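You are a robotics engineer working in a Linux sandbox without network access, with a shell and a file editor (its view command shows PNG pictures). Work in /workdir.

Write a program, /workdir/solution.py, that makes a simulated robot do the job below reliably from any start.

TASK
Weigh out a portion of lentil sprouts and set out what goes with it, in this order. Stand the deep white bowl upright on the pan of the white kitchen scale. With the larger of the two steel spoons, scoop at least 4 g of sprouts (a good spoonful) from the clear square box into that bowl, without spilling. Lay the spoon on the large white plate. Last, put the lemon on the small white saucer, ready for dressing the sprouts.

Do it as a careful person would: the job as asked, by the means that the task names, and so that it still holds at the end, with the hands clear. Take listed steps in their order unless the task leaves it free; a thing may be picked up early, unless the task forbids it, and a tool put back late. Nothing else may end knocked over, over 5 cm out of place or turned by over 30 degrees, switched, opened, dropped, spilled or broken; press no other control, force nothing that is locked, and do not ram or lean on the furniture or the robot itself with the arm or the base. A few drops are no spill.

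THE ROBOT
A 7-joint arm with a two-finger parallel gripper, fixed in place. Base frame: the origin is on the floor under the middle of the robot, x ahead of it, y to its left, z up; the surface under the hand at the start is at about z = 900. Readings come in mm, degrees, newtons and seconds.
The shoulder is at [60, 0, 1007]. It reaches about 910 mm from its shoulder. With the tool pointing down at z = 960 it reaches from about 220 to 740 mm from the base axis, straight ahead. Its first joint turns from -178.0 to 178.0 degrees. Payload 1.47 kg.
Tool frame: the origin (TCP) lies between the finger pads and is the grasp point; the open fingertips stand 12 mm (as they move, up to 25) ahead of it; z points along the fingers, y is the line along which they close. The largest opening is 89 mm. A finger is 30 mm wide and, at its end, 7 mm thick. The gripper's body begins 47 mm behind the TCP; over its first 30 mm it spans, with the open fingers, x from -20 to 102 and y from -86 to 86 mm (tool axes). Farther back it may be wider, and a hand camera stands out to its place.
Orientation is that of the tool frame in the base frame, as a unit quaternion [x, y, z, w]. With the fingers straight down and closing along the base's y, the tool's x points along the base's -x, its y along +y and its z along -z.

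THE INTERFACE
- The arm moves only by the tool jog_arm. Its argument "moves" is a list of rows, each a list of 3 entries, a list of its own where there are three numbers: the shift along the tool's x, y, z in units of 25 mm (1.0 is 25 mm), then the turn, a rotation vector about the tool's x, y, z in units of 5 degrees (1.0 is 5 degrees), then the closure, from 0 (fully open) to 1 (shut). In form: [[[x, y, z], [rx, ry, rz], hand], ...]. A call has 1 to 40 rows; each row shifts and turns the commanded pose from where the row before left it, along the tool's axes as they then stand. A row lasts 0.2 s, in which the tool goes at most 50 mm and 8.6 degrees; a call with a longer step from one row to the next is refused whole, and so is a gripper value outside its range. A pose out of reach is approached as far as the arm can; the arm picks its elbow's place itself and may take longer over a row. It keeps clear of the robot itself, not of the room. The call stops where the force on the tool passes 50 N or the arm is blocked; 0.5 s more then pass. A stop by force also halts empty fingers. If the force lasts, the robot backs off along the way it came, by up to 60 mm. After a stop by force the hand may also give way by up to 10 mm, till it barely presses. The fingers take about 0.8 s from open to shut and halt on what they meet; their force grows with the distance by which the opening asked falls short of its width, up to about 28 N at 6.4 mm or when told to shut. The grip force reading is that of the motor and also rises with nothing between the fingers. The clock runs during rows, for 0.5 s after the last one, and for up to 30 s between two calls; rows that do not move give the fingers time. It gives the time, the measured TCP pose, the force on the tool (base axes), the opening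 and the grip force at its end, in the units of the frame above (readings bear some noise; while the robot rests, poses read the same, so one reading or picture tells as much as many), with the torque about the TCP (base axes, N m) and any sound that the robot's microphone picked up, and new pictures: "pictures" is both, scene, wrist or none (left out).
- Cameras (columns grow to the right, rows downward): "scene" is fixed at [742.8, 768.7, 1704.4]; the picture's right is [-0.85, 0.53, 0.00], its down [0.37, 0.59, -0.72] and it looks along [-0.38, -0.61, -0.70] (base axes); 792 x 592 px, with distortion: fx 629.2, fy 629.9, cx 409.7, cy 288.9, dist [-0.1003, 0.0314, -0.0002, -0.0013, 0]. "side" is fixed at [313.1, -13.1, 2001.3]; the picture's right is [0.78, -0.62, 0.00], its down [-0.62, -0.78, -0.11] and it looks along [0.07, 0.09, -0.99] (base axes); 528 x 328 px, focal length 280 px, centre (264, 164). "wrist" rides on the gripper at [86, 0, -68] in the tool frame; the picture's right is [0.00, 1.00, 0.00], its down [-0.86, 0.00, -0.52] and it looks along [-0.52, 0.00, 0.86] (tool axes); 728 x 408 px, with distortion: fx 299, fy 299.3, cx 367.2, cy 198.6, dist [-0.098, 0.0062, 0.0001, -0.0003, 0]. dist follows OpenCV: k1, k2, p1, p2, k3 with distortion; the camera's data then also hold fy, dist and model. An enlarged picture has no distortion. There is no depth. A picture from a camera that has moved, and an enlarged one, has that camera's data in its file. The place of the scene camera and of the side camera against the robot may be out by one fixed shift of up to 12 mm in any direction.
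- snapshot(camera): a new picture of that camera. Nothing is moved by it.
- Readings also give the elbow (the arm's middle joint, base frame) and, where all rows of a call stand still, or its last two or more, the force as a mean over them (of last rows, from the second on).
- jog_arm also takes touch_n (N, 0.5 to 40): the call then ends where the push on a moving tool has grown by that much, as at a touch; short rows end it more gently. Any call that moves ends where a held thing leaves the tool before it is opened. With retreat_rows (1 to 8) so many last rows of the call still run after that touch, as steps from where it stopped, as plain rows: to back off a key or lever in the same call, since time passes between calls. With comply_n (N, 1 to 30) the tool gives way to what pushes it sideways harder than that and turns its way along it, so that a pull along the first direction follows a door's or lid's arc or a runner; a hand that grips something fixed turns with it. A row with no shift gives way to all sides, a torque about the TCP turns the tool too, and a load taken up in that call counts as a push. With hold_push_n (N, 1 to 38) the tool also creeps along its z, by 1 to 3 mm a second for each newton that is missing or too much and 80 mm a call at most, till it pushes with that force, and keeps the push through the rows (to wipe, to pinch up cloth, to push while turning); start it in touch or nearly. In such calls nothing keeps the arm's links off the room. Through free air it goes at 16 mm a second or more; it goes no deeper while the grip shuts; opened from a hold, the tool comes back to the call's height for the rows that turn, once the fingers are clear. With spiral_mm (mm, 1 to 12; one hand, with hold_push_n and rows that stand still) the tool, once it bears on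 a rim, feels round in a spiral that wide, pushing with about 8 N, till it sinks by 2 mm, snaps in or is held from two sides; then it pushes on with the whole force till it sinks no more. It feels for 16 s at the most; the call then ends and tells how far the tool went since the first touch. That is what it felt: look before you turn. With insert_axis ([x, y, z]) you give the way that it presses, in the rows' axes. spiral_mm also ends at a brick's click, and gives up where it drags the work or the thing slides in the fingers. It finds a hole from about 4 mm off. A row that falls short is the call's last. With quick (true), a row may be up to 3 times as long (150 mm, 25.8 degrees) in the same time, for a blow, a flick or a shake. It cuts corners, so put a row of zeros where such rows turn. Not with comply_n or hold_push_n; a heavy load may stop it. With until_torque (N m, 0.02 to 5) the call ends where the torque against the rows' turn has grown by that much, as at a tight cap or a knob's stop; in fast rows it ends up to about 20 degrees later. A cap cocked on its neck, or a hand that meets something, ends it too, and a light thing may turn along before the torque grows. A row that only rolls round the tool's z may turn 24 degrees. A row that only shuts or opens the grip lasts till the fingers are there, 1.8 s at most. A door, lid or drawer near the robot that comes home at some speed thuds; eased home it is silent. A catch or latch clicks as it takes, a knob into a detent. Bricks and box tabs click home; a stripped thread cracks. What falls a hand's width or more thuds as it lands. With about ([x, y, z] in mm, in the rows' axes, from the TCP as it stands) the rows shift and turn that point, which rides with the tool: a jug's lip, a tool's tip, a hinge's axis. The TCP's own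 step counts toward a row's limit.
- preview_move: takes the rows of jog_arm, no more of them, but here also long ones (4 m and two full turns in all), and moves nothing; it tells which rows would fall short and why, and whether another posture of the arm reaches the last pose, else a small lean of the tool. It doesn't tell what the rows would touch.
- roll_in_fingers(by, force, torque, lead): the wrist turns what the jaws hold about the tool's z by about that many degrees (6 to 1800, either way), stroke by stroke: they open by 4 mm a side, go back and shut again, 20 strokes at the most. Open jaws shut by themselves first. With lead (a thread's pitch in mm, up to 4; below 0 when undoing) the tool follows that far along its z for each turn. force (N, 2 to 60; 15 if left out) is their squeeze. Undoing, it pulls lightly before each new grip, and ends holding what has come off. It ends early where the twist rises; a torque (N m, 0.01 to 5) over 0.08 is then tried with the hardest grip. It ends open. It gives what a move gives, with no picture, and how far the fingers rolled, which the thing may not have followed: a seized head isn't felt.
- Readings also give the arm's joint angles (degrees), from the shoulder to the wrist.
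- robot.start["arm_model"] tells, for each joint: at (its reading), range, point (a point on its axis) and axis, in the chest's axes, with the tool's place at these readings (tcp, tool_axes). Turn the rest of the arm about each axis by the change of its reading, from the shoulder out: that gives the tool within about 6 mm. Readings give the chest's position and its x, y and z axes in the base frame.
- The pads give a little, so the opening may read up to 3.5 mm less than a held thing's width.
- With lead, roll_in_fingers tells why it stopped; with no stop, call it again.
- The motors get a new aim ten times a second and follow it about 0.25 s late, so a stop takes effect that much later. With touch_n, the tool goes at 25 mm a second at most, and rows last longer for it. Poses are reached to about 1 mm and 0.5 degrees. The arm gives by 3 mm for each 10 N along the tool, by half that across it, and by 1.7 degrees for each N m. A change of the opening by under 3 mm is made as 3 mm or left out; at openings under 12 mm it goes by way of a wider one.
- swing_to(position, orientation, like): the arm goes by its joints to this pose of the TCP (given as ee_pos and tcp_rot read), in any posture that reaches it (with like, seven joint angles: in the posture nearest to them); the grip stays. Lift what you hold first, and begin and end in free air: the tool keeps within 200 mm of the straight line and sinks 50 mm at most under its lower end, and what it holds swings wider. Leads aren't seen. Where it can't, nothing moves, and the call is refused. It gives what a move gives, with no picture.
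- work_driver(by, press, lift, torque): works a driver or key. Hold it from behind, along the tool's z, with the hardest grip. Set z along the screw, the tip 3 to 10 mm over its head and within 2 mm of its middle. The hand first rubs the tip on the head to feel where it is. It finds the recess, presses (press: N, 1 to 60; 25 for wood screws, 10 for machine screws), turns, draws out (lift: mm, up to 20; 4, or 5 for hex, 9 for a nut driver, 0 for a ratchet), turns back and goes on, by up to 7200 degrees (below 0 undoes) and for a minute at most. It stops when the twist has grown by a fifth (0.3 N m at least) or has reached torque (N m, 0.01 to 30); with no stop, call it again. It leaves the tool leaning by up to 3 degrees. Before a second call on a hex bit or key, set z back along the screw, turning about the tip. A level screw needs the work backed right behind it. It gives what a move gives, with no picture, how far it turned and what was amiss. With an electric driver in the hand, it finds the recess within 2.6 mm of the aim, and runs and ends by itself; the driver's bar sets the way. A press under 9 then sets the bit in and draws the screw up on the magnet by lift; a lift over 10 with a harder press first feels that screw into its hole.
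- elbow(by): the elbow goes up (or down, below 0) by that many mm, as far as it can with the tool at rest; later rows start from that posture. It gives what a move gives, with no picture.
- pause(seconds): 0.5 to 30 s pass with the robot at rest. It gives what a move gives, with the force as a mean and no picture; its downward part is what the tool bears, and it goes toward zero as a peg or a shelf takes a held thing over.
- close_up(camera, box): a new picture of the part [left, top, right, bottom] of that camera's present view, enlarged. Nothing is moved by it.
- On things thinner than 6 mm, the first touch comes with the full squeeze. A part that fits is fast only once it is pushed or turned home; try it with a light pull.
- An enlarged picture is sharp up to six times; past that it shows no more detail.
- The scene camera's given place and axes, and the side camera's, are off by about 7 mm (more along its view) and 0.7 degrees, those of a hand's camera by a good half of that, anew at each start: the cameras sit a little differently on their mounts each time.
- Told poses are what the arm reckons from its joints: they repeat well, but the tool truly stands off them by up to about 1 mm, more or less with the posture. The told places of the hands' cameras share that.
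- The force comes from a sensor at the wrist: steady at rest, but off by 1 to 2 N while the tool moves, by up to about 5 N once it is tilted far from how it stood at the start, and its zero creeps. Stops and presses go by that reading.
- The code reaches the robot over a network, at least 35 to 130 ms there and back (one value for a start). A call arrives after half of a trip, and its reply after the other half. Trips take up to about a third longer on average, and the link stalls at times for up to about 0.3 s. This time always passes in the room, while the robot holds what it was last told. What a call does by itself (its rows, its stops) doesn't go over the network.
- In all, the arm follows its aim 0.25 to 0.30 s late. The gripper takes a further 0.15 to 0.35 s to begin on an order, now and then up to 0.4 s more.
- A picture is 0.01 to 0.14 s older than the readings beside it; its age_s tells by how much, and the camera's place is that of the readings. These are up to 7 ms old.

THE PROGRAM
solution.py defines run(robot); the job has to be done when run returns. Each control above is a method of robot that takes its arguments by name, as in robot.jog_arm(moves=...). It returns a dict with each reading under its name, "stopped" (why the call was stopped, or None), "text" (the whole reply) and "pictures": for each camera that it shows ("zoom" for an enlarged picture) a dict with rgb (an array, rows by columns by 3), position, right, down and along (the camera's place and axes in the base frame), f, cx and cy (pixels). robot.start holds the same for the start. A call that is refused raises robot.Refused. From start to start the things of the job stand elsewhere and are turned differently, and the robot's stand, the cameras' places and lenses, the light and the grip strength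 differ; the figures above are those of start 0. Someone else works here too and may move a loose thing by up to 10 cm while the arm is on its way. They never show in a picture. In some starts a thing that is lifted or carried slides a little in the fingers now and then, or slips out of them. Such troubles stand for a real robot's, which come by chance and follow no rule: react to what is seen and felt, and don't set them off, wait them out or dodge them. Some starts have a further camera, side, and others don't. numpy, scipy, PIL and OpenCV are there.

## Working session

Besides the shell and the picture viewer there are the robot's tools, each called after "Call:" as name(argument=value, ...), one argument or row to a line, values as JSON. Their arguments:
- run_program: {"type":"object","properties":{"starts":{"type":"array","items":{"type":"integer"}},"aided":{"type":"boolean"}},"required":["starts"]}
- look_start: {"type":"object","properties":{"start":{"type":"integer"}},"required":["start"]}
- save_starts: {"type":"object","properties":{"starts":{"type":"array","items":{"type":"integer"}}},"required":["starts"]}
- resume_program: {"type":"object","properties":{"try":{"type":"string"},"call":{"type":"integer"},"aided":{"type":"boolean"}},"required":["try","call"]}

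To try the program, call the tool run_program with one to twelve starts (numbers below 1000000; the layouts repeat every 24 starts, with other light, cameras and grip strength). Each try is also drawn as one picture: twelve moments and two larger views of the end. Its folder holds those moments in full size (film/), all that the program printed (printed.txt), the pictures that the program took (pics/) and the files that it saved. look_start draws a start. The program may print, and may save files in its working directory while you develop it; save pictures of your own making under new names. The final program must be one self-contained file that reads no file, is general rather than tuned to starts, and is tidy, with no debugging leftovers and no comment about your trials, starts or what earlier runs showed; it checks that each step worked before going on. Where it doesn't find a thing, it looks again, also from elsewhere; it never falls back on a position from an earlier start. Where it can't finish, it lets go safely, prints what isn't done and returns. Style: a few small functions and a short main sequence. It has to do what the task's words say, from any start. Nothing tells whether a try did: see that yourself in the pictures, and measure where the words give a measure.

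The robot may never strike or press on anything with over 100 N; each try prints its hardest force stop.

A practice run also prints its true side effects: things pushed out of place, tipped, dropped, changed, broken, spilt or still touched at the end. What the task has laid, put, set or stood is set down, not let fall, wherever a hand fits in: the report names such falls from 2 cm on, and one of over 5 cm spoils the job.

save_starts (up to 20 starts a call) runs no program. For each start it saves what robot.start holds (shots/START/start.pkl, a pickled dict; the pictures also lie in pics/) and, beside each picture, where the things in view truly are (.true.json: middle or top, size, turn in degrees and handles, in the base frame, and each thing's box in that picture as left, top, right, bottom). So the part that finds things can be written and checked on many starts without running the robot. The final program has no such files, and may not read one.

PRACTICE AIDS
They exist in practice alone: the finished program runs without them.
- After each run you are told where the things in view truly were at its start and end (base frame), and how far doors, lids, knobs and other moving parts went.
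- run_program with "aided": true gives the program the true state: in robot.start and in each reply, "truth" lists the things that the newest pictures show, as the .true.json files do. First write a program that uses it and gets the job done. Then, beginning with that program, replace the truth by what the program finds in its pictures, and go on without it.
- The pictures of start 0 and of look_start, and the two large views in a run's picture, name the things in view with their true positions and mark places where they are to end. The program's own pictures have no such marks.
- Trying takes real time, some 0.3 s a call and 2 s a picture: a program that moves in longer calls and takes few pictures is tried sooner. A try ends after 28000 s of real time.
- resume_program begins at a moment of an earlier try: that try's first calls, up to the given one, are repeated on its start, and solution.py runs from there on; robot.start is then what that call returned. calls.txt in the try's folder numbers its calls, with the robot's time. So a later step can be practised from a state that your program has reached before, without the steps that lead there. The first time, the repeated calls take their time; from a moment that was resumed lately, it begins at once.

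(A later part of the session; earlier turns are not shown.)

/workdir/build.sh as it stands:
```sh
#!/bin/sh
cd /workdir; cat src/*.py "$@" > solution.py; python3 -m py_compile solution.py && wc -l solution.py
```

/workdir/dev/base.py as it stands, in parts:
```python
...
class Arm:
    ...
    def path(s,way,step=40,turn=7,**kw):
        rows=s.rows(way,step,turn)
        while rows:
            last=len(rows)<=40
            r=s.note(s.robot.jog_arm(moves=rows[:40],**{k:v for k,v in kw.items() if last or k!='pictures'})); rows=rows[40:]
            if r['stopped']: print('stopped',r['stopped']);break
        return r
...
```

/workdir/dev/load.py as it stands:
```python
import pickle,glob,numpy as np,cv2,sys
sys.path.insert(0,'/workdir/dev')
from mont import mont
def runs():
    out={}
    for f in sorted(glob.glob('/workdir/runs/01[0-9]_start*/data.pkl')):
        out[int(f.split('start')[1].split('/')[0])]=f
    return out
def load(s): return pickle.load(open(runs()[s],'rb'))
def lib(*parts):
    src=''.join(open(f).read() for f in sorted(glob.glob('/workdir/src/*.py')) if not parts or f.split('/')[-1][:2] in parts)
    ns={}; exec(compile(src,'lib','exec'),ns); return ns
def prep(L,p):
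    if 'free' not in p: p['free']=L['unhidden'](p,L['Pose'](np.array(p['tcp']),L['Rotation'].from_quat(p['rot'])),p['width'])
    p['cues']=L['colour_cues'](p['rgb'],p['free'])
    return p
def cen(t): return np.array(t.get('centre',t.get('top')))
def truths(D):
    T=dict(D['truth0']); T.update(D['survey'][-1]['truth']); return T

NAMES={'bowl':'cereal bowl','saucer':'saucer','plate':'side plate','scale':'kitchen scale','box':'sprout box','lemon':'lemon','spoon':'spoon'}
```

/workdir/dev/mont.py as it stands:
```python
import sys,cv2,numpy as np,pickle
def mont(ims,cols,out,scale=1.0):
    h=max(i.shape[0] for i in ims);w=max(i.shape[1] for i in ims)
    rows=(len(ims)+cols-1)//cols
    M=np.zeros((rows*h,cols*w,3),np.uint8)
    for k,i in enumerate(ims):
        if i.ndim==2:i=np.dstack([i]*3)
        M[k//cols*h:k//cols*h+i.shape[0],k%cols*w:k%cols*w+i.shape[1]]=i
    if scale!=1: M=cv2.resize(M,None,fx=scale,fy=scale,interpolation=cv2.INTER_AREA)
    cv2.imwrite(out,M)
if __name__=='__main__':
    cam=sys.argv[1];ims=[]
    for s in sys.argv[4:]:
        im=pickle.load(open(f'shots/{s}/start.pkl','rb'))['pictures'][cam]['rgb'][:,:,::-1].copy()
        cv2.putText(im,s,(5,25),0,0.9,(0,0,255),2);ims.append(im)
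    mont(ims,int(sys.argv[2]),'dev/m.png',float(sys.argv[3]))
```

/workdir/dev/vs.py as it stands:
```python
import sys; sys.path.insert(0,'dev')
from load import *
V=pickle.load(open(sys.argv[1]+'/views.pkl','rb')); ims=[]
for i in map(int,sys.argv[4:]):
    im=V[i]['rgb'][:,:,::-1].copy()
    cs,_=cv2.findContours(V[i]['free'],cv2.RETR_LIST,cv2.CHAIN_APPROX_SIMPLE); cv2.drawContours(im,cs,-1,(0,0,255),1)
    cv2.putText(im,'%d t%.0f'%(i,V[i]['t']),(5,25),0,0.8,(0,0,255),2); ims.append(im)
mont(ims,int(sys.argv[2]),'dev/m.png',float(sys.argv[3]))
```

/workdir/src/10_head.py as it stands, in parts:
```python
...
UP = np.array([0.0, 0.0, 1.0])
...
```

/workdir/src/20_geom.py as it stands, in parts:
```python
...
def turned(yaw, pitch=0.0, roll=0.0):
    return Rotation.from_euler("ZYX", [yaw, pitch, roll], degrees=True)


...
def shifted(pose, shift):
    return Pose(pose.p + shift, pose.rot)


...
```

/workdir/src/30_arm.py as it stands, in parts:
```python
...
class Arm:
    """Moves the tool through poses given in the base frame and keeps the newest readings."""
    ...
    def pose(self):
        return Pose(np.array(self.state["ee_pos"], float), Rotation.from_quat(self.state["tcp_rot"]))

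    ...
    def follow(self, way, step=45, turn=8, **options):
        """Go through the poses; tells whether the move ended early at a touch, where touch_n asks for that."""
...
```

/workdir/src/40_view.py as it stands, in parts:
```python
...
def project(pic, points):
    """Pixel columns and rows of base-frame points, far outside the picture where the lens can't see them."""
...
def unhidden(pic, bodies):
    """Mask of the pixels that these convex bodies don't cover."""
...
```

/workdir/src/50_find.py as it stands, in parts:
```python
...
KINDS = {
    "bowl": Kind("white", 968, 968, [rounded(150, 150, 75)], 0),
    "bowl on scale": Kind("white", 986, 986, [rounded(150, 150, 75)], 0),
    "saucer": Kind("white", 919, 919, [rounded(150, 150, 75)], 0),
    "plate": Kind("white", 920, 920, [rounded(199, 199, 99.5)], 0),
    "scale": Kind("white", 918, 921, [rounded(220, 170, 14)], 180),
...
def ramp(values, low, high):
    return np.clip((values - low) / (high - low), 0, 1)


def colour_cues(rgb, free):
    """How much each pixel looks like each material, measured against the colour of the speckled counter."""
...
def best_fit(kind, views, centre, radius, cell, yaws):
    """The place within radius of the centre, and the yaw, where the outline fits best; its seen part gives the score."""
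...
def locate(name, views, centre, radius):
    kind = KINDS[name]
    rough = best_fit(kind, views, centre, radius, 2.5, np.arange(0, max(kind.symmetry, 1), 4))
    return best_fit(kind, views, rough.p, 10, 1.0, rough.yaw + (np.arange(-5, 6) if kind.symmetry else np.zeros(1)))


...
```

```bash
cd /workdir; for s in 62 64 65; do echo == $s; grep -v -E "^ +(File|try|~|\^|step|raise|pick|way|arm|above)|Traceback|w 88.8" runs/015_start$s/log.txt | grep -v "v7 " | cut -c1-190; done
```

```text
== 62
36.5 [ -37  400 1180    0    0    0] [-42 -11   4  93   1  98  -1] F [0.5, 0.4, 0.2] w 50.0   
38.0 [ -49  384 1075    3    0   20] [-43 -17 -15 118  16  83 -14] F [-0.2, 0.1, 0.0] w 50.0   
  see bowl v8 0.67 [ 376. -239.] 0.0 err [4. 0.]
39.8 [ -49  390 1049    2    0   20] [-43 -15 -15 120  16  79 -14] F [0.3, -0.1, 0.0] w 50.0   
43.9 [-48 390 965   1   0  20] [-42 -13 -15 132  18  65 -18] F [0.0, 0.0, 0.1] w 50.0   touch
45.5 [-48 390 965   0   0  20] [-42 -13 -15 132  18  65 -18] F [0.1, 0.2, 0.2] w 0.0   
47.1 [-48 390 965   0   0  20] [-42 -13 -15 132  18  65 -18] F [0.0, 0.1, 0.2] w 50.0   
SETBACK the grip on the bowl is not right
<run_path>.Setback: the grip on the bowl is not right

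== 64
40.5 [ -14  400 1180    0    0    0] [-15 -11   1  93   0  98   0] F [0.1, 0.1, 0.0] w 50.0   
42.1 [ -27  344 1075    4    0   20] [-22 -24 -15 124  13  84 -14] F [-0.1, 0.4, 0.1] w 50.0   
  see bowl v8 0.69 [400. -79.] 0.0 err [-1.  1.]
43.9 [ -27  345 1049    4    0   20] [-21 -24 -15 127  14  81 -15] F [0.1, 0.2, 0.2] w 50.0   
47.4 [-27 346 998   4   0  20] [-21 -23 -16 135  14  72 -18] F [1.1, 0.5, 1.8] w 50.0  stopped in row 14: the force on the tool changed by as much  touch
SETBACK the fingers met something over the bowl
<run_path>.Setback: the fingers met something over the bowl

== 65
3.9 [ -40  400 1180   90    0    0] [-37 -11  -2  93   0  98 -90] F [0.1, 0.1, 0.2] w 88.9   
5.5 [ -43  405 1188   99  -19    0] [ -40   -7  -13   89   17  103 -105] F [0.1, -0.6, 0.1] w 88.9   
8.1 [ -29  404 1188   98  -19    0] [ -33   -6   -6   88   18  104 -106] F [-0.2, -0.3, -0.5] w 88.9   
10.6 [ -15  405 1187   98  -19    0] [ -26   -7    0   89   18  104 -106] F [0.1, -0.6, -0.3] w 88.9   
13.2 [  -1  404 1188   98  -19    0] [ -20   -7    6   89   19  104 -107] F [-0.3, -0.4, -0.6] w 88.9   
15.7 [  13  404 1188   98  -19    0] [ -12   -6   13   88   20  105 -108] F [-0.2, -0.6, -0.6] w 88.9   
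18.3 [  27  404 1186   99  -19    0] [  -6   -7   19   89   20  104 -109] F [0.0, -0.9, -0.6] w 88.9   
20.8 [  41  404 1188   98  -19    0] [   1   -7   26   88   21  105 -109] F [-0.2, -1.0, -0.7] w 88.9   
23.4 [  55  405 1188   98  -19    0] [   8   -7   32   88   22  106 -110] F [0.0, -1.0, -0.7] w 88.9   
37.9 [ -32  400 1180    0    0    0] [-32 -11  -1  94   0  97   0] F [0.1, -0.1, 0.0] w 50.0   
39.5 [ -46  340 1074    4    0   20] [-38 -25 -17 124  12  85 -13] F [0.0, 0.0, 0.0] w 50.0   
  see bowl v8 0.62 [ 348. -189.] 0.0 err [-1. -2.]
41.5 [ -47  339 1050    4    0   20] [-39 -26 -18 128  12  80 -14] F [-0.2, 0.0, 0.4] w 50.0   
45.8 [-46 339 965   2   0  20] [-38 -24 -18 140  14  66 -17] F [-0.1, 0.1, 0.5] w 50.0   touch
47.2 [-46 339 964   2   0  20] [-38 -24 -18 141  14  66 -17] F [-0.3, 0.0, 0.5] w 12.9   
48.9 [ -46  339 1010    2    0   20] [-38 -26 -17 135  13  74 -14] F [-0.1, 0.3, -3.3] w 12.9 bowl  
52.1 [ -13  523 1022  -90    1   19] [-33  -5  19 120   4  46  87] F [-0.3, 0.7, -2.3] w 12.9 bowl  
  in hand bowl off [3. 3. 1.] tilt 1 w 12.9
  see scale v9 0.70 [ 626. -131.] 0 err [1. 1.]
  see display v9 0.40 [ 537. -135.] 5 err None
54.4 [ -13  526 1022  -90    0   20] [-32  -5  19 120   2  45  88] F [-0.1, 0.8, -2.5] w 12.9 bowl  
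56.4 [-13 525 994 -90   0  20] [-32  -4  20 123   2  41  89] F [-0.2, 0.6, -1.9] w 12.9 bowl  touch
59.5 [-13 525 982 -90   0  20] [-32  -3  19 125   1  38  89] F [-0.6, 0.6, -0.5] w 12.9 bowl stopped in row 12: the force on the tool changed by as much  touch
61.0 [-13 525 982 -90   0  20] [-32  -3  19 125   1  38  89] F [-0.1, 0.7, 0.8] w 39.9   
62.3 [ -13  513 1014  -90    0   20] [-32  -7  19 123   3  44  88] F [-0.1, 0.4, 1.0] w 39.9   
63.6 [ -13  513 1076  -90    0   20] [-32  -9  18 115   4  54  87] F [-0.2, 0.7, 0.7] w 39.9   
66.8 [ -13  506 1099    0  -28    0] [-22 -16   8 122   4  46  -3] F [-0.1, 1.0, 1.2] w 39.9   
  MOVED cereal bowl [645.0, -129.0, 993.0] 124.0 -> [647.0, -130.0, 952.0] 124.0 tilt 0
  see bowl on scale v10 0.44 [ 646. -131.] 0.0 err [-1. -1.]
69.5 [ -13  499 1168    1  -28    0] [-22 -17   8 112   4  57  -3] F [-0.3, 0.7, 1.4] w 39.9   
  see bowl on scale v11 0.46 [ 647. -131.] 0.0 err [-0. -1.]
72.1 [  -4  465 1103  -10  -24    0] [-22 -22  17 124   3  53   8] F [-0.2, 0.7, 1.5] w 39.9   
  see display v12 0.83 [ 542. -134.] 177 err None
  read 333
76.2 [  15  400 1180    0    0    0] [ 14 -11   1  94   0  98   0] F [-0.3, -0.3, 0.5] w 33.9   
78.2 [  16  309 1037  -17  -30    0] [ 11 -60   9 160  -2  51  19] F [-0.4, 1.0, 1.2] w 33.9   
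  see spoon v13 0.67 [371.  78.] 0 err [ 1. -2.]
80.5 [  15  311 1012  -15  -30    0] [ 11 -60   8 164  -2  47  18] F [-0.2, 1.4, 1.4] w 33.9   
84.6 [ 14 325 932 -14 -30   0] [  9 -50  10 173  -2  28  20] F [-0.3, 1.1, 1.4] w 33.9   touch
86.3 [ 14 325 932 -14 -30   0] [  9 -50  10 173  -2  27  20] F [-0.5, 1.0, 1.5] w 6.6   
  spoon tilt 6 6.6
88.7 [ 14 325 932 -14 -30   0] [  9 -50  10 173  -2  27  20] F [-0.5, 0.9, 1.4] w 19.9   
89.9 [ 14 325 932 -14 -30   0] [  9 -50  10 173  -2  27  20] F [-0.5, 1.0, 1.4] w 19.9   
91.2 [ 14 325 932 -14 -30   0] [  9 -50  10 173  -2  27  20] F [-0.3, 0.8, 1.4] w 6.6   
  spoon tilt 7 6.6
93.6 [ 14 325 951 -14 -30   0] [ 10 -52   9 171  -2  32  19] F [-0.5, 1.0, 0.7] w 6.6 spoon  
SETBACK the spoon slipped out of the fingers
94.9 [  14  325 1030  -14  -30    0] [ 10 -56   8 160  -2  47  17] F [-0.3, 0.8, 1.0] w 0.0   
    self.follow([Pose(at(self.pose.p, height), self.pose.rot)], step=30)
<run_path>.Setback: the spoon slipped out of the fingers
```

```bash
cd /workdir && for s in 63 67 70 71 72 66 68; do echo == $s; grep -E "see|no way|SETB|tilt|read" runs/015_start$s/log.txt | awk '!/v7 /|| $4<0.55 || /spoon/' | cut -c1-190; done
```

```text
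== 63
  see spoon v7 0.76 [369. 180.] -1 err [-1.  0.]
  see bowl v8 0.53 [ 476. -176.] 0.0 err [ 1. -2.]
  in hand bowl off [ 2.  1. -2.] tilt 1 w 11.6
  see scale v9 0.86 [627. -34.] 0 err [ 2. -2.]
  see display v9 0.49 [575.  37.] 31 err None
  MOVED cereal bowl [644.0, -32.0, 990.0] 127.0 -> [649.0, -33.0, 952.0] 127.0 tilt 0
  see bowl on scale v10 0.41 [649. -35.] 0.0 err [-0. -2.]
  see bowl on scale v11 0.39 [649. -35.] 0.0 err [-0. -2.]
  see bowl on scale v12 0.40 [649. -35.] 0.0 err [-0. -2.]
  see bowl on scale v13 0.34 [649. -35.] 0.0 err [-0. -2.]
SETBACK lost sight of the bowl on scale
== 67
  see spoon v7 0.68 [180. 375.] 17 err [-1.  0.]
  see box v7 0.50 [368. 508.] 45 err [ 0. -1.]
  see bowl v8 0.43 [384. 205.] 0.0 err [-2.  1.]
  see bowl v9 0.46 [386. 207.] 0.0 err [-0.  3.]
  see bowl v10 0.42 [383. 204.] 0.0 err [-3.  0.]
  see bowl v11 0.46 [386. 207.] 0.0 err [-0.  3.]
  see bowl v12 0.42 [383. 204.] 0.0 err [-3. -0.]
  see bowl v13 0.46 [386. 206.] 0.0 err [-0.  2.]
  see bowl v14 0.42 [383. 203.] 0.0 err [-3. -1.]
  see bowl v15 0.46 [387. 207.] 0.0 err [1. 3.]
SETBACK can't line up with the bowl
== 70
  see spoon v7 0.59 [416. 241.] 353 err [-1. -5.]
  see bowl v8 0.68 [377. -70.] 0.0 err [-5.  6.]
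  in hand bowl off [3. 3. 1.] tilt 1 w 12.8
  see scale v9 0.83 [677. -26.] 0 err [2. 6.]
  see display v9 0.48 [618.  37.] 31 err None
  MOVED cereal bowl [690.0, -32.0, 994.0] 117.0 -> [698.0, -24.0, 952.0] 119.0 tilt 0
  see bowl on scale v10 0.38 [691. -20.] 0.0 err [-7.  4.]
  see bowl on scale v11 0.36 [691. -21.] 0.0 err [-7.  3.]
  see bowl on scale v12 0.42 [691. -20.] 0.0 err [-7.  4.]
  see bowl on scale v13 0.43 [691. -21.] 0.0 err [-7.  3.]
SETBACK lost sight of the bowl on scale
== 71
  see spoon v7 0.58 [405. 101.] 282 err [-0. 10.]
  see bowl v8 0.70 [ 360. -293.] 0.0 err [ 1. -8.]
  in hand bowl off [4. 3. 1.] tilt 3 w 13.2
  see scale v9 0.68 [ 620. -237.] 1 err [-5. -5.]
  see display v9 0.56 [ 532. -239.] 3 err None
  MOVED cereal bowl [656.0, -226.0, 995.0] 159.0 -> [642.0, -236.0, 952.0] 159.0 tilt 0
  see bowl on scale v10 0.41 [ 649. -243.] 0.0 err [ 7. -7.]
  see bowl on scale v11 0.44 [ 649. -243.] 0.0 err [ 7. -7.]
  see bowl on scale v12 0.42 [ 649. -244.] 0.0 err [ 7. -8.]
  see bowl on scale v13 0.40 [ 648. -243.] 0.0 err [ 6. -7.]
SETBACK lost sight of the bowl on scale
== 72
  see spoon v7 0.45 [368.  30.] -1 err [-2. -0.]
  see spoon v15 0.43 [368.  30.] -1 err [-2. -0.]
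SETBACK can't find the spoon
== 66
  see spoon v7 0.71 [224. 256.] 135 err [ 2. -4.]
  see bowl v8 0.79 [478. 141.] 0.0 err [-0. -1.]
  in hand bowl off [3. 1. 0.] tilt 1 w 12.4
  see scale v9 0.75 [607. 349.] 45 err [ 1. -0.]
  see display v9 0.38 [546. 287.] 45 err None
  MOVED cereal bowl [616.0, 363.0, 993.0] -33.0 -> [621.0, 364.0, 952.0] -33.0 tilt 0
  see bowl on scale v10 0.51 [621. 364.] 0.0 err [-0. -0.]
  see display v11 0.82 [546. 288.] 45 err None
  read 333
  see spoon v12 0.74 [223. 258.] 135 err [ 1. -2.]
  spoon tilt 1 7.2
  spoon tilt 1 7.2
  in hand spoon off [ 3. -0. -1.] tilt 1 w 7.2
  see box v15 0.77 [401. 473.] 42 err [-2. -1.]
  in hand spoon off [ 3. -0. -1.] tilt 2 w 7.2
  see bowl on scale v16 0.60 [622. 364.] 0.0 err [ 1. -0.]
  in hand spoon off [ 3. -0. -0.] tilt 5 w 7.2
  see display v17 0.87 [546. 288.] 45 err None
  read 333
  in hand spoon off [ 2. -0. -0.] tilt 11 w 7.2
  see plate v18 0.88 [ 11. 549.] 0.0 err [-1. -0.]
  MOVED spoon [11.0, 547.0, 1011.0] 95.0 -> [12.0, 547.0, 922.0] 95.0 tilt 5
  see spoon on plate v19 0.71 [ 11. 543.] 95 err [-1. -4.]
  see lemon v20 0.86 [382. 271.] 100 err [ 1. -4.]
  in hand lemon off [ 5.  0. -1.] tilt 1 w 54.0
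  see saucer v21 0.73 [249. 656.] 0.0 err [-1. -2.]
  MOVED lemon [248.0, 658.0, 1015.0] -107.0 -> [251.0, 661.0, 932.0] -107.0 tilt 0
  see lemon v22 0.88 [251. 659.] 73 err [-0. -2.]
== 68
  see spoon v7 0.73 [380. 129.] 13 err [-2. -1.]
  see bowl v8 0.79 [ 446. -180.] 0.0 err [ 1. -2.]
  in hand bowl off [2. 3. 2.] tilt 1 w 12.3
  see scale v9 0.81 [ 677. -133.] 0 err [ 2. -1.]
  see display v9 0.38 [ 590. -134.] 0 err None
  MOVED cereal bowl [694.0, -131.0, 993.0] -157.0 -> [697.0, -133.0, 952.0] -157.0 tilt 0
  see bowl on scale v10 0.49 [ 700. -134.] 0.0 err [ 3. -1.]
  see display v11 0.83 [ 591. -133.] 177 err None
  read 333
  see spoon v12 0.71 [381. 129.] 13 err [-1. -1.]
  spoon tilt 2 6.7
  spoon tilt 1 6.7
  in hand spoon off [1. 0. 1.] tilt 1 w 6.7
  see box v15 0.77 [620. 100.] 87 err [0. 0.]
  in hand spoon off [ 1.  0. -0.] tilt 4 w 6.7
  see bowl on scale v16 0.58 [ 698. -134.] 0.0 err [ 1. -1.]
  in hand spoon off [0. 1. 0.] tilt 3 w 6.7
  see display v17 0.86 [ 591. -134.] 0 err None
  read 333
  in hand spoon off [ 1.  2. -0.] tilt 3 w 6.7
  see plate v18 0.88 [396. 458.] 0.0 err [ 1. -0.]
  MOVED spoon [397.0, 458.0, 1013.0] 53.0 -> [396.0, 460.0, 922.0] 54.0 tilt 2
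  see spoon on plate v19 0.67 [397. 459.] 53 err [ 1. -1.]
  see lemon v20 0.92 [394.   3.] 5 err [ 6. -0.]
  in hand lemon off [-6.  2. -1.] tilt 0 w 54.0
  see saucer v21 0.84 [706. 322.] 0.0 err [ 1. -1.]
  MOVED lemon [699.0, 318.0, 1016.0] 28.0 -> [700.0, 320.0, 932.0] 28.0 tilt 0
  see lemon v22 0.80 [708. 323.] 28 err [8. 3.]
```

```bash
cd /workdir && ls runs/015_start65/film; tail -5 runs/015_start65/calls.txt; python3 dev/vs.py runs/015_start67 2 0.7 8 9; cp dev/m.png dev/m1.png; python3 dev/vs.py runs/015_start65 2 0.9 14 15
```

```text
00_0s.png
01_0s.png
02_11s.png
03_16s.png
04_36s.png
05_41s.png
06_53s.png
07_60s.png
08_72s.png
09_78s.png
10_90s.png
11_95s.png
69 89.9 s jog_arm
70 91.2 s jog_arm
71 92.1 s jog_arm
72 93.6 s jog_arm
73 94.9 s jog_arm
```

View /workdir/runs/015_start65/film.png

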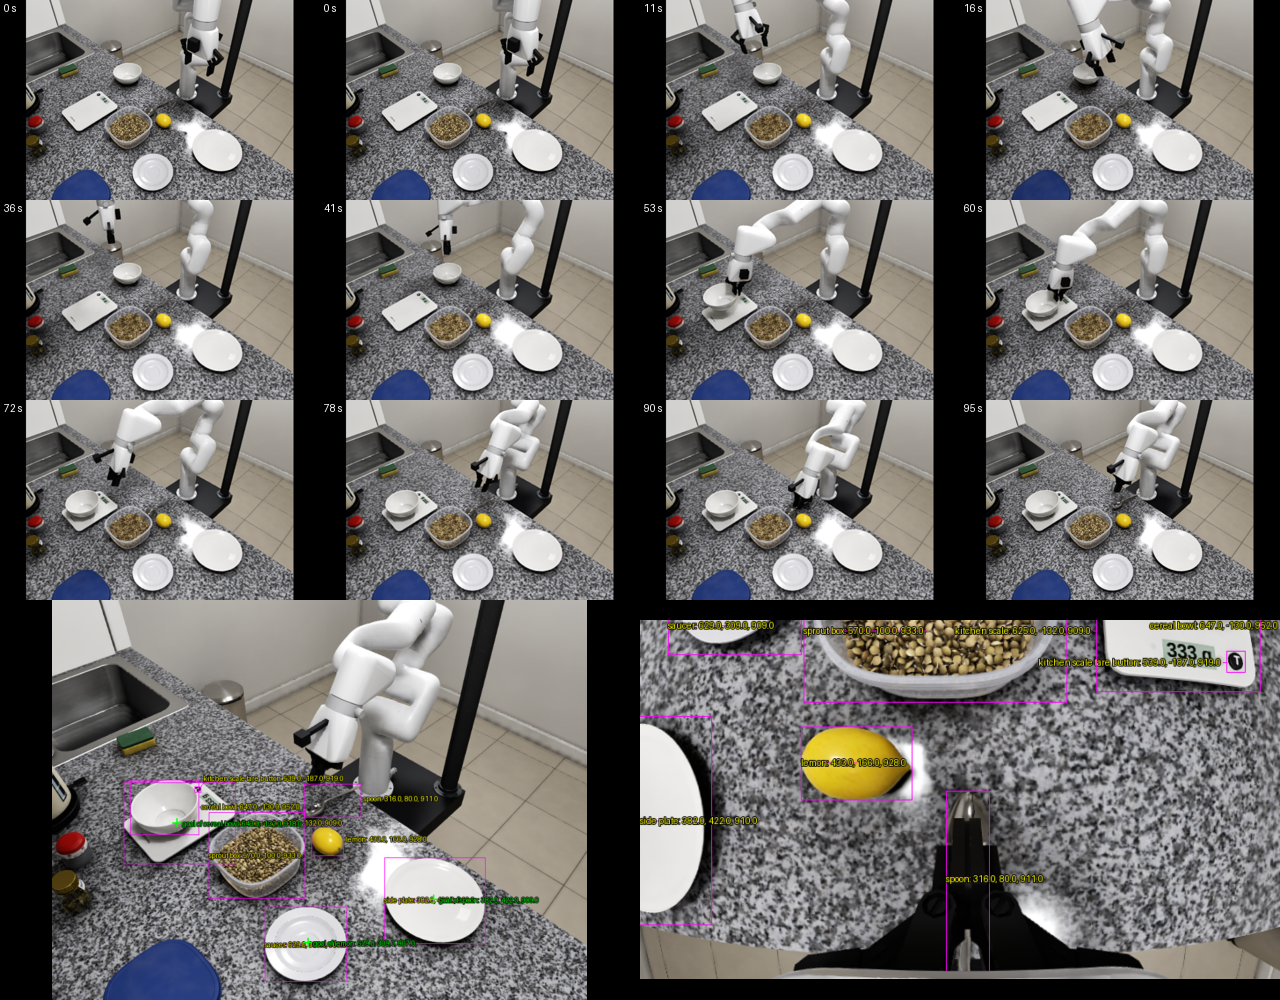

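View /workdir/dev/m1.png

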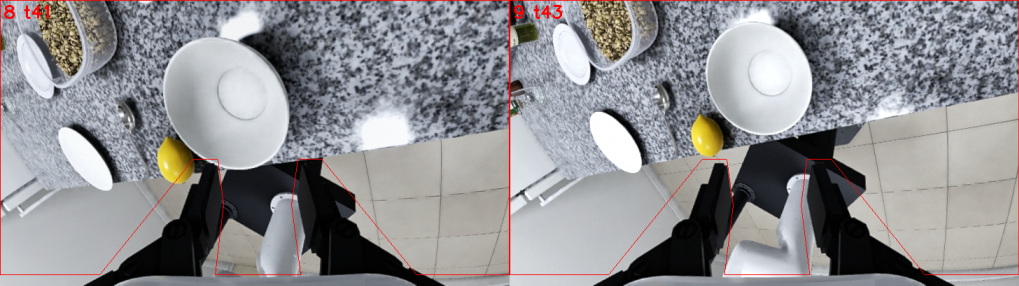

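```bash
cd /workdir && cat > dev/e8.py <<'E'


def run(robot):
    arm=Arm(robot); arm.closure=1.0
    sc=robot.snapshot(camera='scene')['pictures']['scene']
    for k in range(8):
        u,v=project(sc,arm.pose.p-[0,0,25])
        robot.close_up(camera='scene',box=[int(u-70),int(v-52),int(u+70),int(v+52)])
        arm.follow([shifted(arm.pose,12*UP)],step=6,pictures='wrist')
        s=arm.state; t=[t for t in s['truth'] if t['name']=='spoon']
        print(s['t'],s['ee_pos'],s['width'],s['grasp_force'],s['force'],s['stopped'],[(x['centre'],x['tilt']) for x in t])
E
./build.sh dev/e8.py
```

```text
706 solution.py
```

Call:
resume_program(
  try="015_start65",
  call=72,
  aided=true,
)

```text
start 65: the program crashed; ended at 101 s after 13 calls; force stops 0; side effects: spoon was dropped, not set down; spoon was let fall 6 cm into its place; picture: runs/016_start65/film.png
truly, at the start (base frame, mm): cereal bowl middle [349.0, -187.0, 934.0], turned -177.0 degrees; kitchen scale pan top [643.0, -132.0, 918.0], turned -90.0 degrees; spoon middle [370.0, 80.0, 909.0], turned 0.0 degrees; sprout box middle [570.0, 100.0, 933.0], turned -90.0 degrees; side plate middle [382.0, 422.0, 910.0], turned 19.0 degrees; lemon middle [433.0, 166.0, 928.0], turned 87.0 degrees; saucer middle [629.0, 309.0, 909.0], turned 73.0 degrees
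truly, at the end (base frame, mm): cereal bowl middle [647.0, -130.0, 952.0], turned 124.0 degrees; kitchen scale pan top [643.0, -132.0, 918.0], turned -90.0 degrees; spoon middle [323.0, 75.0, 909.0], turned -6.0 degrees; sprout box middle [570.0, 100.0, 933.0], turned -90.0 degrees; side plate middle [382.0, 422.0, 910.0], turned 19.0 degrees; lemon middle [433.0, 166.0, 928.0], turned 87.0 degrees; saucer middle [629.0, 309.0, 909.0], turned 73.0 degrees; kitchen scale tare button middle [539.0, -187.0, 919.0], slid to -0.0 (shut 0.0, open 2.0); kitchen scale middle [625.0, -132.0, 909.0], turned -90.0 degrees
truly, parts that move: kitchen scale tare button slides from 0 (shut) to 2 (open) mm: -0 at the start, -0 to -0 on the way, -0 at the end; dial turns from 0 (shut) to 355 (open) degrees: 0 at the start, 0 to 0 on the way, 0 at the end; kettle switch turns from 0 (shut) to 14 (open) degrees: 0 at the start, 0 to 0 on the way, 0 at the end; kettle lid turns from 0 (shut) to 82 (open) degrees: -0 at the start, -0 to -0 on the way, -0 at the end
95.0 [375.4, 77.8, 963.5] 6.6 27.8 [-0.4, 0.9, 0.6] None [([370.0, 79.0, 941.0], 7)]
96.2 [375.8, 78.4, 975.6] 6.6 27.6 [-0.2, 0.5, 0.7] None [([370.0, 79.0, 953.0], 5)]
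97.4 [375.3, 77.9, 988.1] 6.6 28.1 [-0.2, 1.0, 0.7] None [([370.0, 79.0, 965.0], 5)]
98.7 [375.2, 77.6, 998.9] 6.6 27.4 [-0.2, 1.0, 0.5] None [([370.0, 79.0, 976.0], 5)]
99.9 [375.6, 77.8, 1011.8] 0.0 13.8 [-0.1, 1.0, 1.1] None [([326.0, 76.0, 922.0], 18)]
Traceback (most recent call last):
  File "solution.py", line 704, in run
    arm.follow([shifted(arm.pose,12*UP)],step=6,pictures='wrist')
    ~~~~~~~~~~^^^^^^^^^^^^^^^^^^^^^^^^^^^^^^^^^^^^^^^^^^^^^^^^^^^
  File "solution.py", line 139, in follow
    raise Setback(stopped)
<run_path>.Setback: stopped in row 1: the held thing left the tool; the commanded pose is now the measured one
```

```bash
cd /workdir && cat > dev/ev.py <<'E'
"""re-run the recorded searches offline: true score, error, and best score with the thing itself blanked out"""
import sys,time; sys.path.insert(0,'/workdir/dev')
from load import *
from multiprocessing import Pool
cv2.setNumThreads(1)
L=lib(); globals().update(L)
N=dict(NAMES); N.update({'bowl on scale':'cereal bowl','spoon on plate':'spoon'})
names=sys.argv[1].split(',')
def one(d):
    V=pickle.load(open(d+'/views.pkl','rb')); out=[]
    for i,v in enumerate(V):
        for name,n,c,r in v.get('asks',[]):
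            if name not in names or (1<n<8) or n>8: continue
            vs=V[i-n+1:i+1]
            for p in vs:
                if 'cues' not in p: p['cues']=colour_cues(p['rgb'],p['free'])
            f=locate(name,vs,c,r); t=v['truth'].get(N.get(name))
            if t is None: continue
            blank=[]
            for p in vs:
                q=dict(p); k=KINDS[name]
                pts=np.vstack(k.parts)*0.9; P=f.p+turned(f.yaw).apply(np.c_[pts,np.zeros(len(pts))])
                q['free']=p['free']*unhidden(p,[P]); m=cv2.erode(q['free'],np.ones((25,25))); q['free']=np.minimum(p['free'],np.maximum(m,1-cv2.dilate(1-unhidden(p,[P]),np.ones((31,31))))); blank.append(q)
            g=best_fit(k,blank,c,r,2.5,np.arange(0,max(k.symmetry,1),6))
            out.append((name,n,v['held'],d[-10:],i,f.score,np.linalg.norm((f.p-t['centre'])[:2]),g.score))
    return out
if __name__=='__main__':
    R=sum(Pool(2).map(one,sorted(sum([glob.glob(a) for a in sys.argv[2:]],[]))),[])
    for key in sorted({r[:3] for r in R},key=str):
        S=[r for r in R if r[:3]==key]; w=min(S,key=lambda r:r[5])
        print(key,len(S),'score',np.percentile([r[5] for r in S],[0,50]).round(2),w[3:5],'err',np.percentile([r[6] for r in S],[50,100]).round(1),max(S,key=lambda r:r[6])[3:5],'false',np.percentile([r[7] for r in S],[50,100]).round(2))
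E
python3 dev/ev.py "bowl,bowl on scale,saucer,plate,scale,spoon,box,lemon,spoon on plate" 'runs/015*' 'runs/013*'
python3 - <<'E'
import sys; sys.path.insert(0,'/workdir/dev')
from load import *
L=lib(); globals().update(L)
ims=[]
for d,i in (('015_start67',8),('015_start70',10),('015_start63',10),('015_start71',10)):
    p=pickle.load(open(f'runs/{d}/views.pkl','rb'))[i]
    g=cv2.blur(p['rgb'].astype(np.float32),(3,3)).mean(2)
    K=np.ones((7,7)); o=cv2.morphologyEx(g,cv2.MORPH_OPEN,K); c=cv2.morphologyEx(g,cv2.MORPH_CLOSE,K)
    gs=cv2.GaussianBlur(g,(0,0),1); e=np.hypot(cv2.Sobel(gs,-1,1,0),cv2.Sobel(gs,-1,0,1))/8/(gs+10)
    ims+=[p['rgb'][:300,150:580,::-1],(255*ramp((c-o)/(c+10),0.25,0))[:300,150:580].astype(np.uint8),(255*ramp(e,0.03,0))[:300,150:580].astype(np.uint8)]
mont(ims,3,'dev/m.png',1.0)
E
```

```text
('bowl on scale', 1, 'spoon') 4 score [0.54 0.58] ('13_start61', 13) err [2.2 5.4] ('13_start60', 13) false [0.5  0.53]
('bowl on scale', 1, None) 6 score [0.38 0.43] ('15_start70', 10) err [2.4 9.7] ('15_start71', 10) false [0.44 0.49]
('bowl', 1, None) 14 score [0.42 0.64] ('15_start67', 12) err [2.6 7.9] ('15_start71', 8) false [0.49 0.57]
('bowl', 8, None) 12 score [0.66 0.8 ] ('15_start62', 7) err [2.4 7.8] ('15_start71', 7) false [0.28 0.33]
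('box', 1, 'spoon') 4 score [0.65 0.77] ('13_start61', 12) err [3.3 5.2] ('13_start61', 12) false [0.53 0.54]
('box', 8, None) 12 score [0.5  0.65] ('15_start67', 7) err [ 5.3 10.6] ('13_start60', 7) false [0.44 0.49]
('lemon', 1, None) 6 score [0.8  0.88] ('15_start68', 22) err [4.3 8.1] ('15_start68', 22) false [0.6  0.62]
('lemon', 8, None) 12 score [0.67 0.82] ('15_start71', 7) err [4.9 9.1] ('15_start71', 7) false [0.52 0.6 ]
('plate', 1, 'spoon') 4 score [0.73 0.85] ('13_start60', 15) err [2.3 3.5] ('13_start61', 15) false [0.5  0.51]
('plate', 8, None) 12 score [0.62 0.79] ('15_start62', 7) err [4.4 9.4] ('15_start71', 7) false [0.22 0.23]
('saucer', 1, 'lemon') 7 score [0.73 0.83] ('15_start66', 21) err [4.2 4.4] ('13_start60', 17) false [0.41 0.49]
('saucer', 8, None) 12 score [0.67 0.84] ('15_start67', 7) err [ 6.3 10.4] ('13_start60', 7) false [0.32 0.37]
('scale', 1, 'bowl') 8 score [0.68 0.77] ('15_start71', 9) err [2.5 7.6] ('15_start71', 9) false [0.48 0.74]
('scale', 8, None) 12 score [0.64 0.82] ('15_start67', 7) err [4.7 9.6] ('15_start71', 7) false [0.25 0.54]
('spoon on plate', 1, None) 2 score [0.67 0.69] ('15_start68', 19) err [2.9 3.9] ('15_start66', 19) false [0.36 0.36]
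('spoon', 1, None) 5 score [0.66 0.71] ('13_start61', 11) err [2.8 6.1] ('13_start61', 11) false [0.38 0.48]
('spoon', 8, None) 12 score [0.45 0.64] ('15_start72', 7) err [3.7 9.6] ('15_start71', 7) false [0.3  0.33]
```

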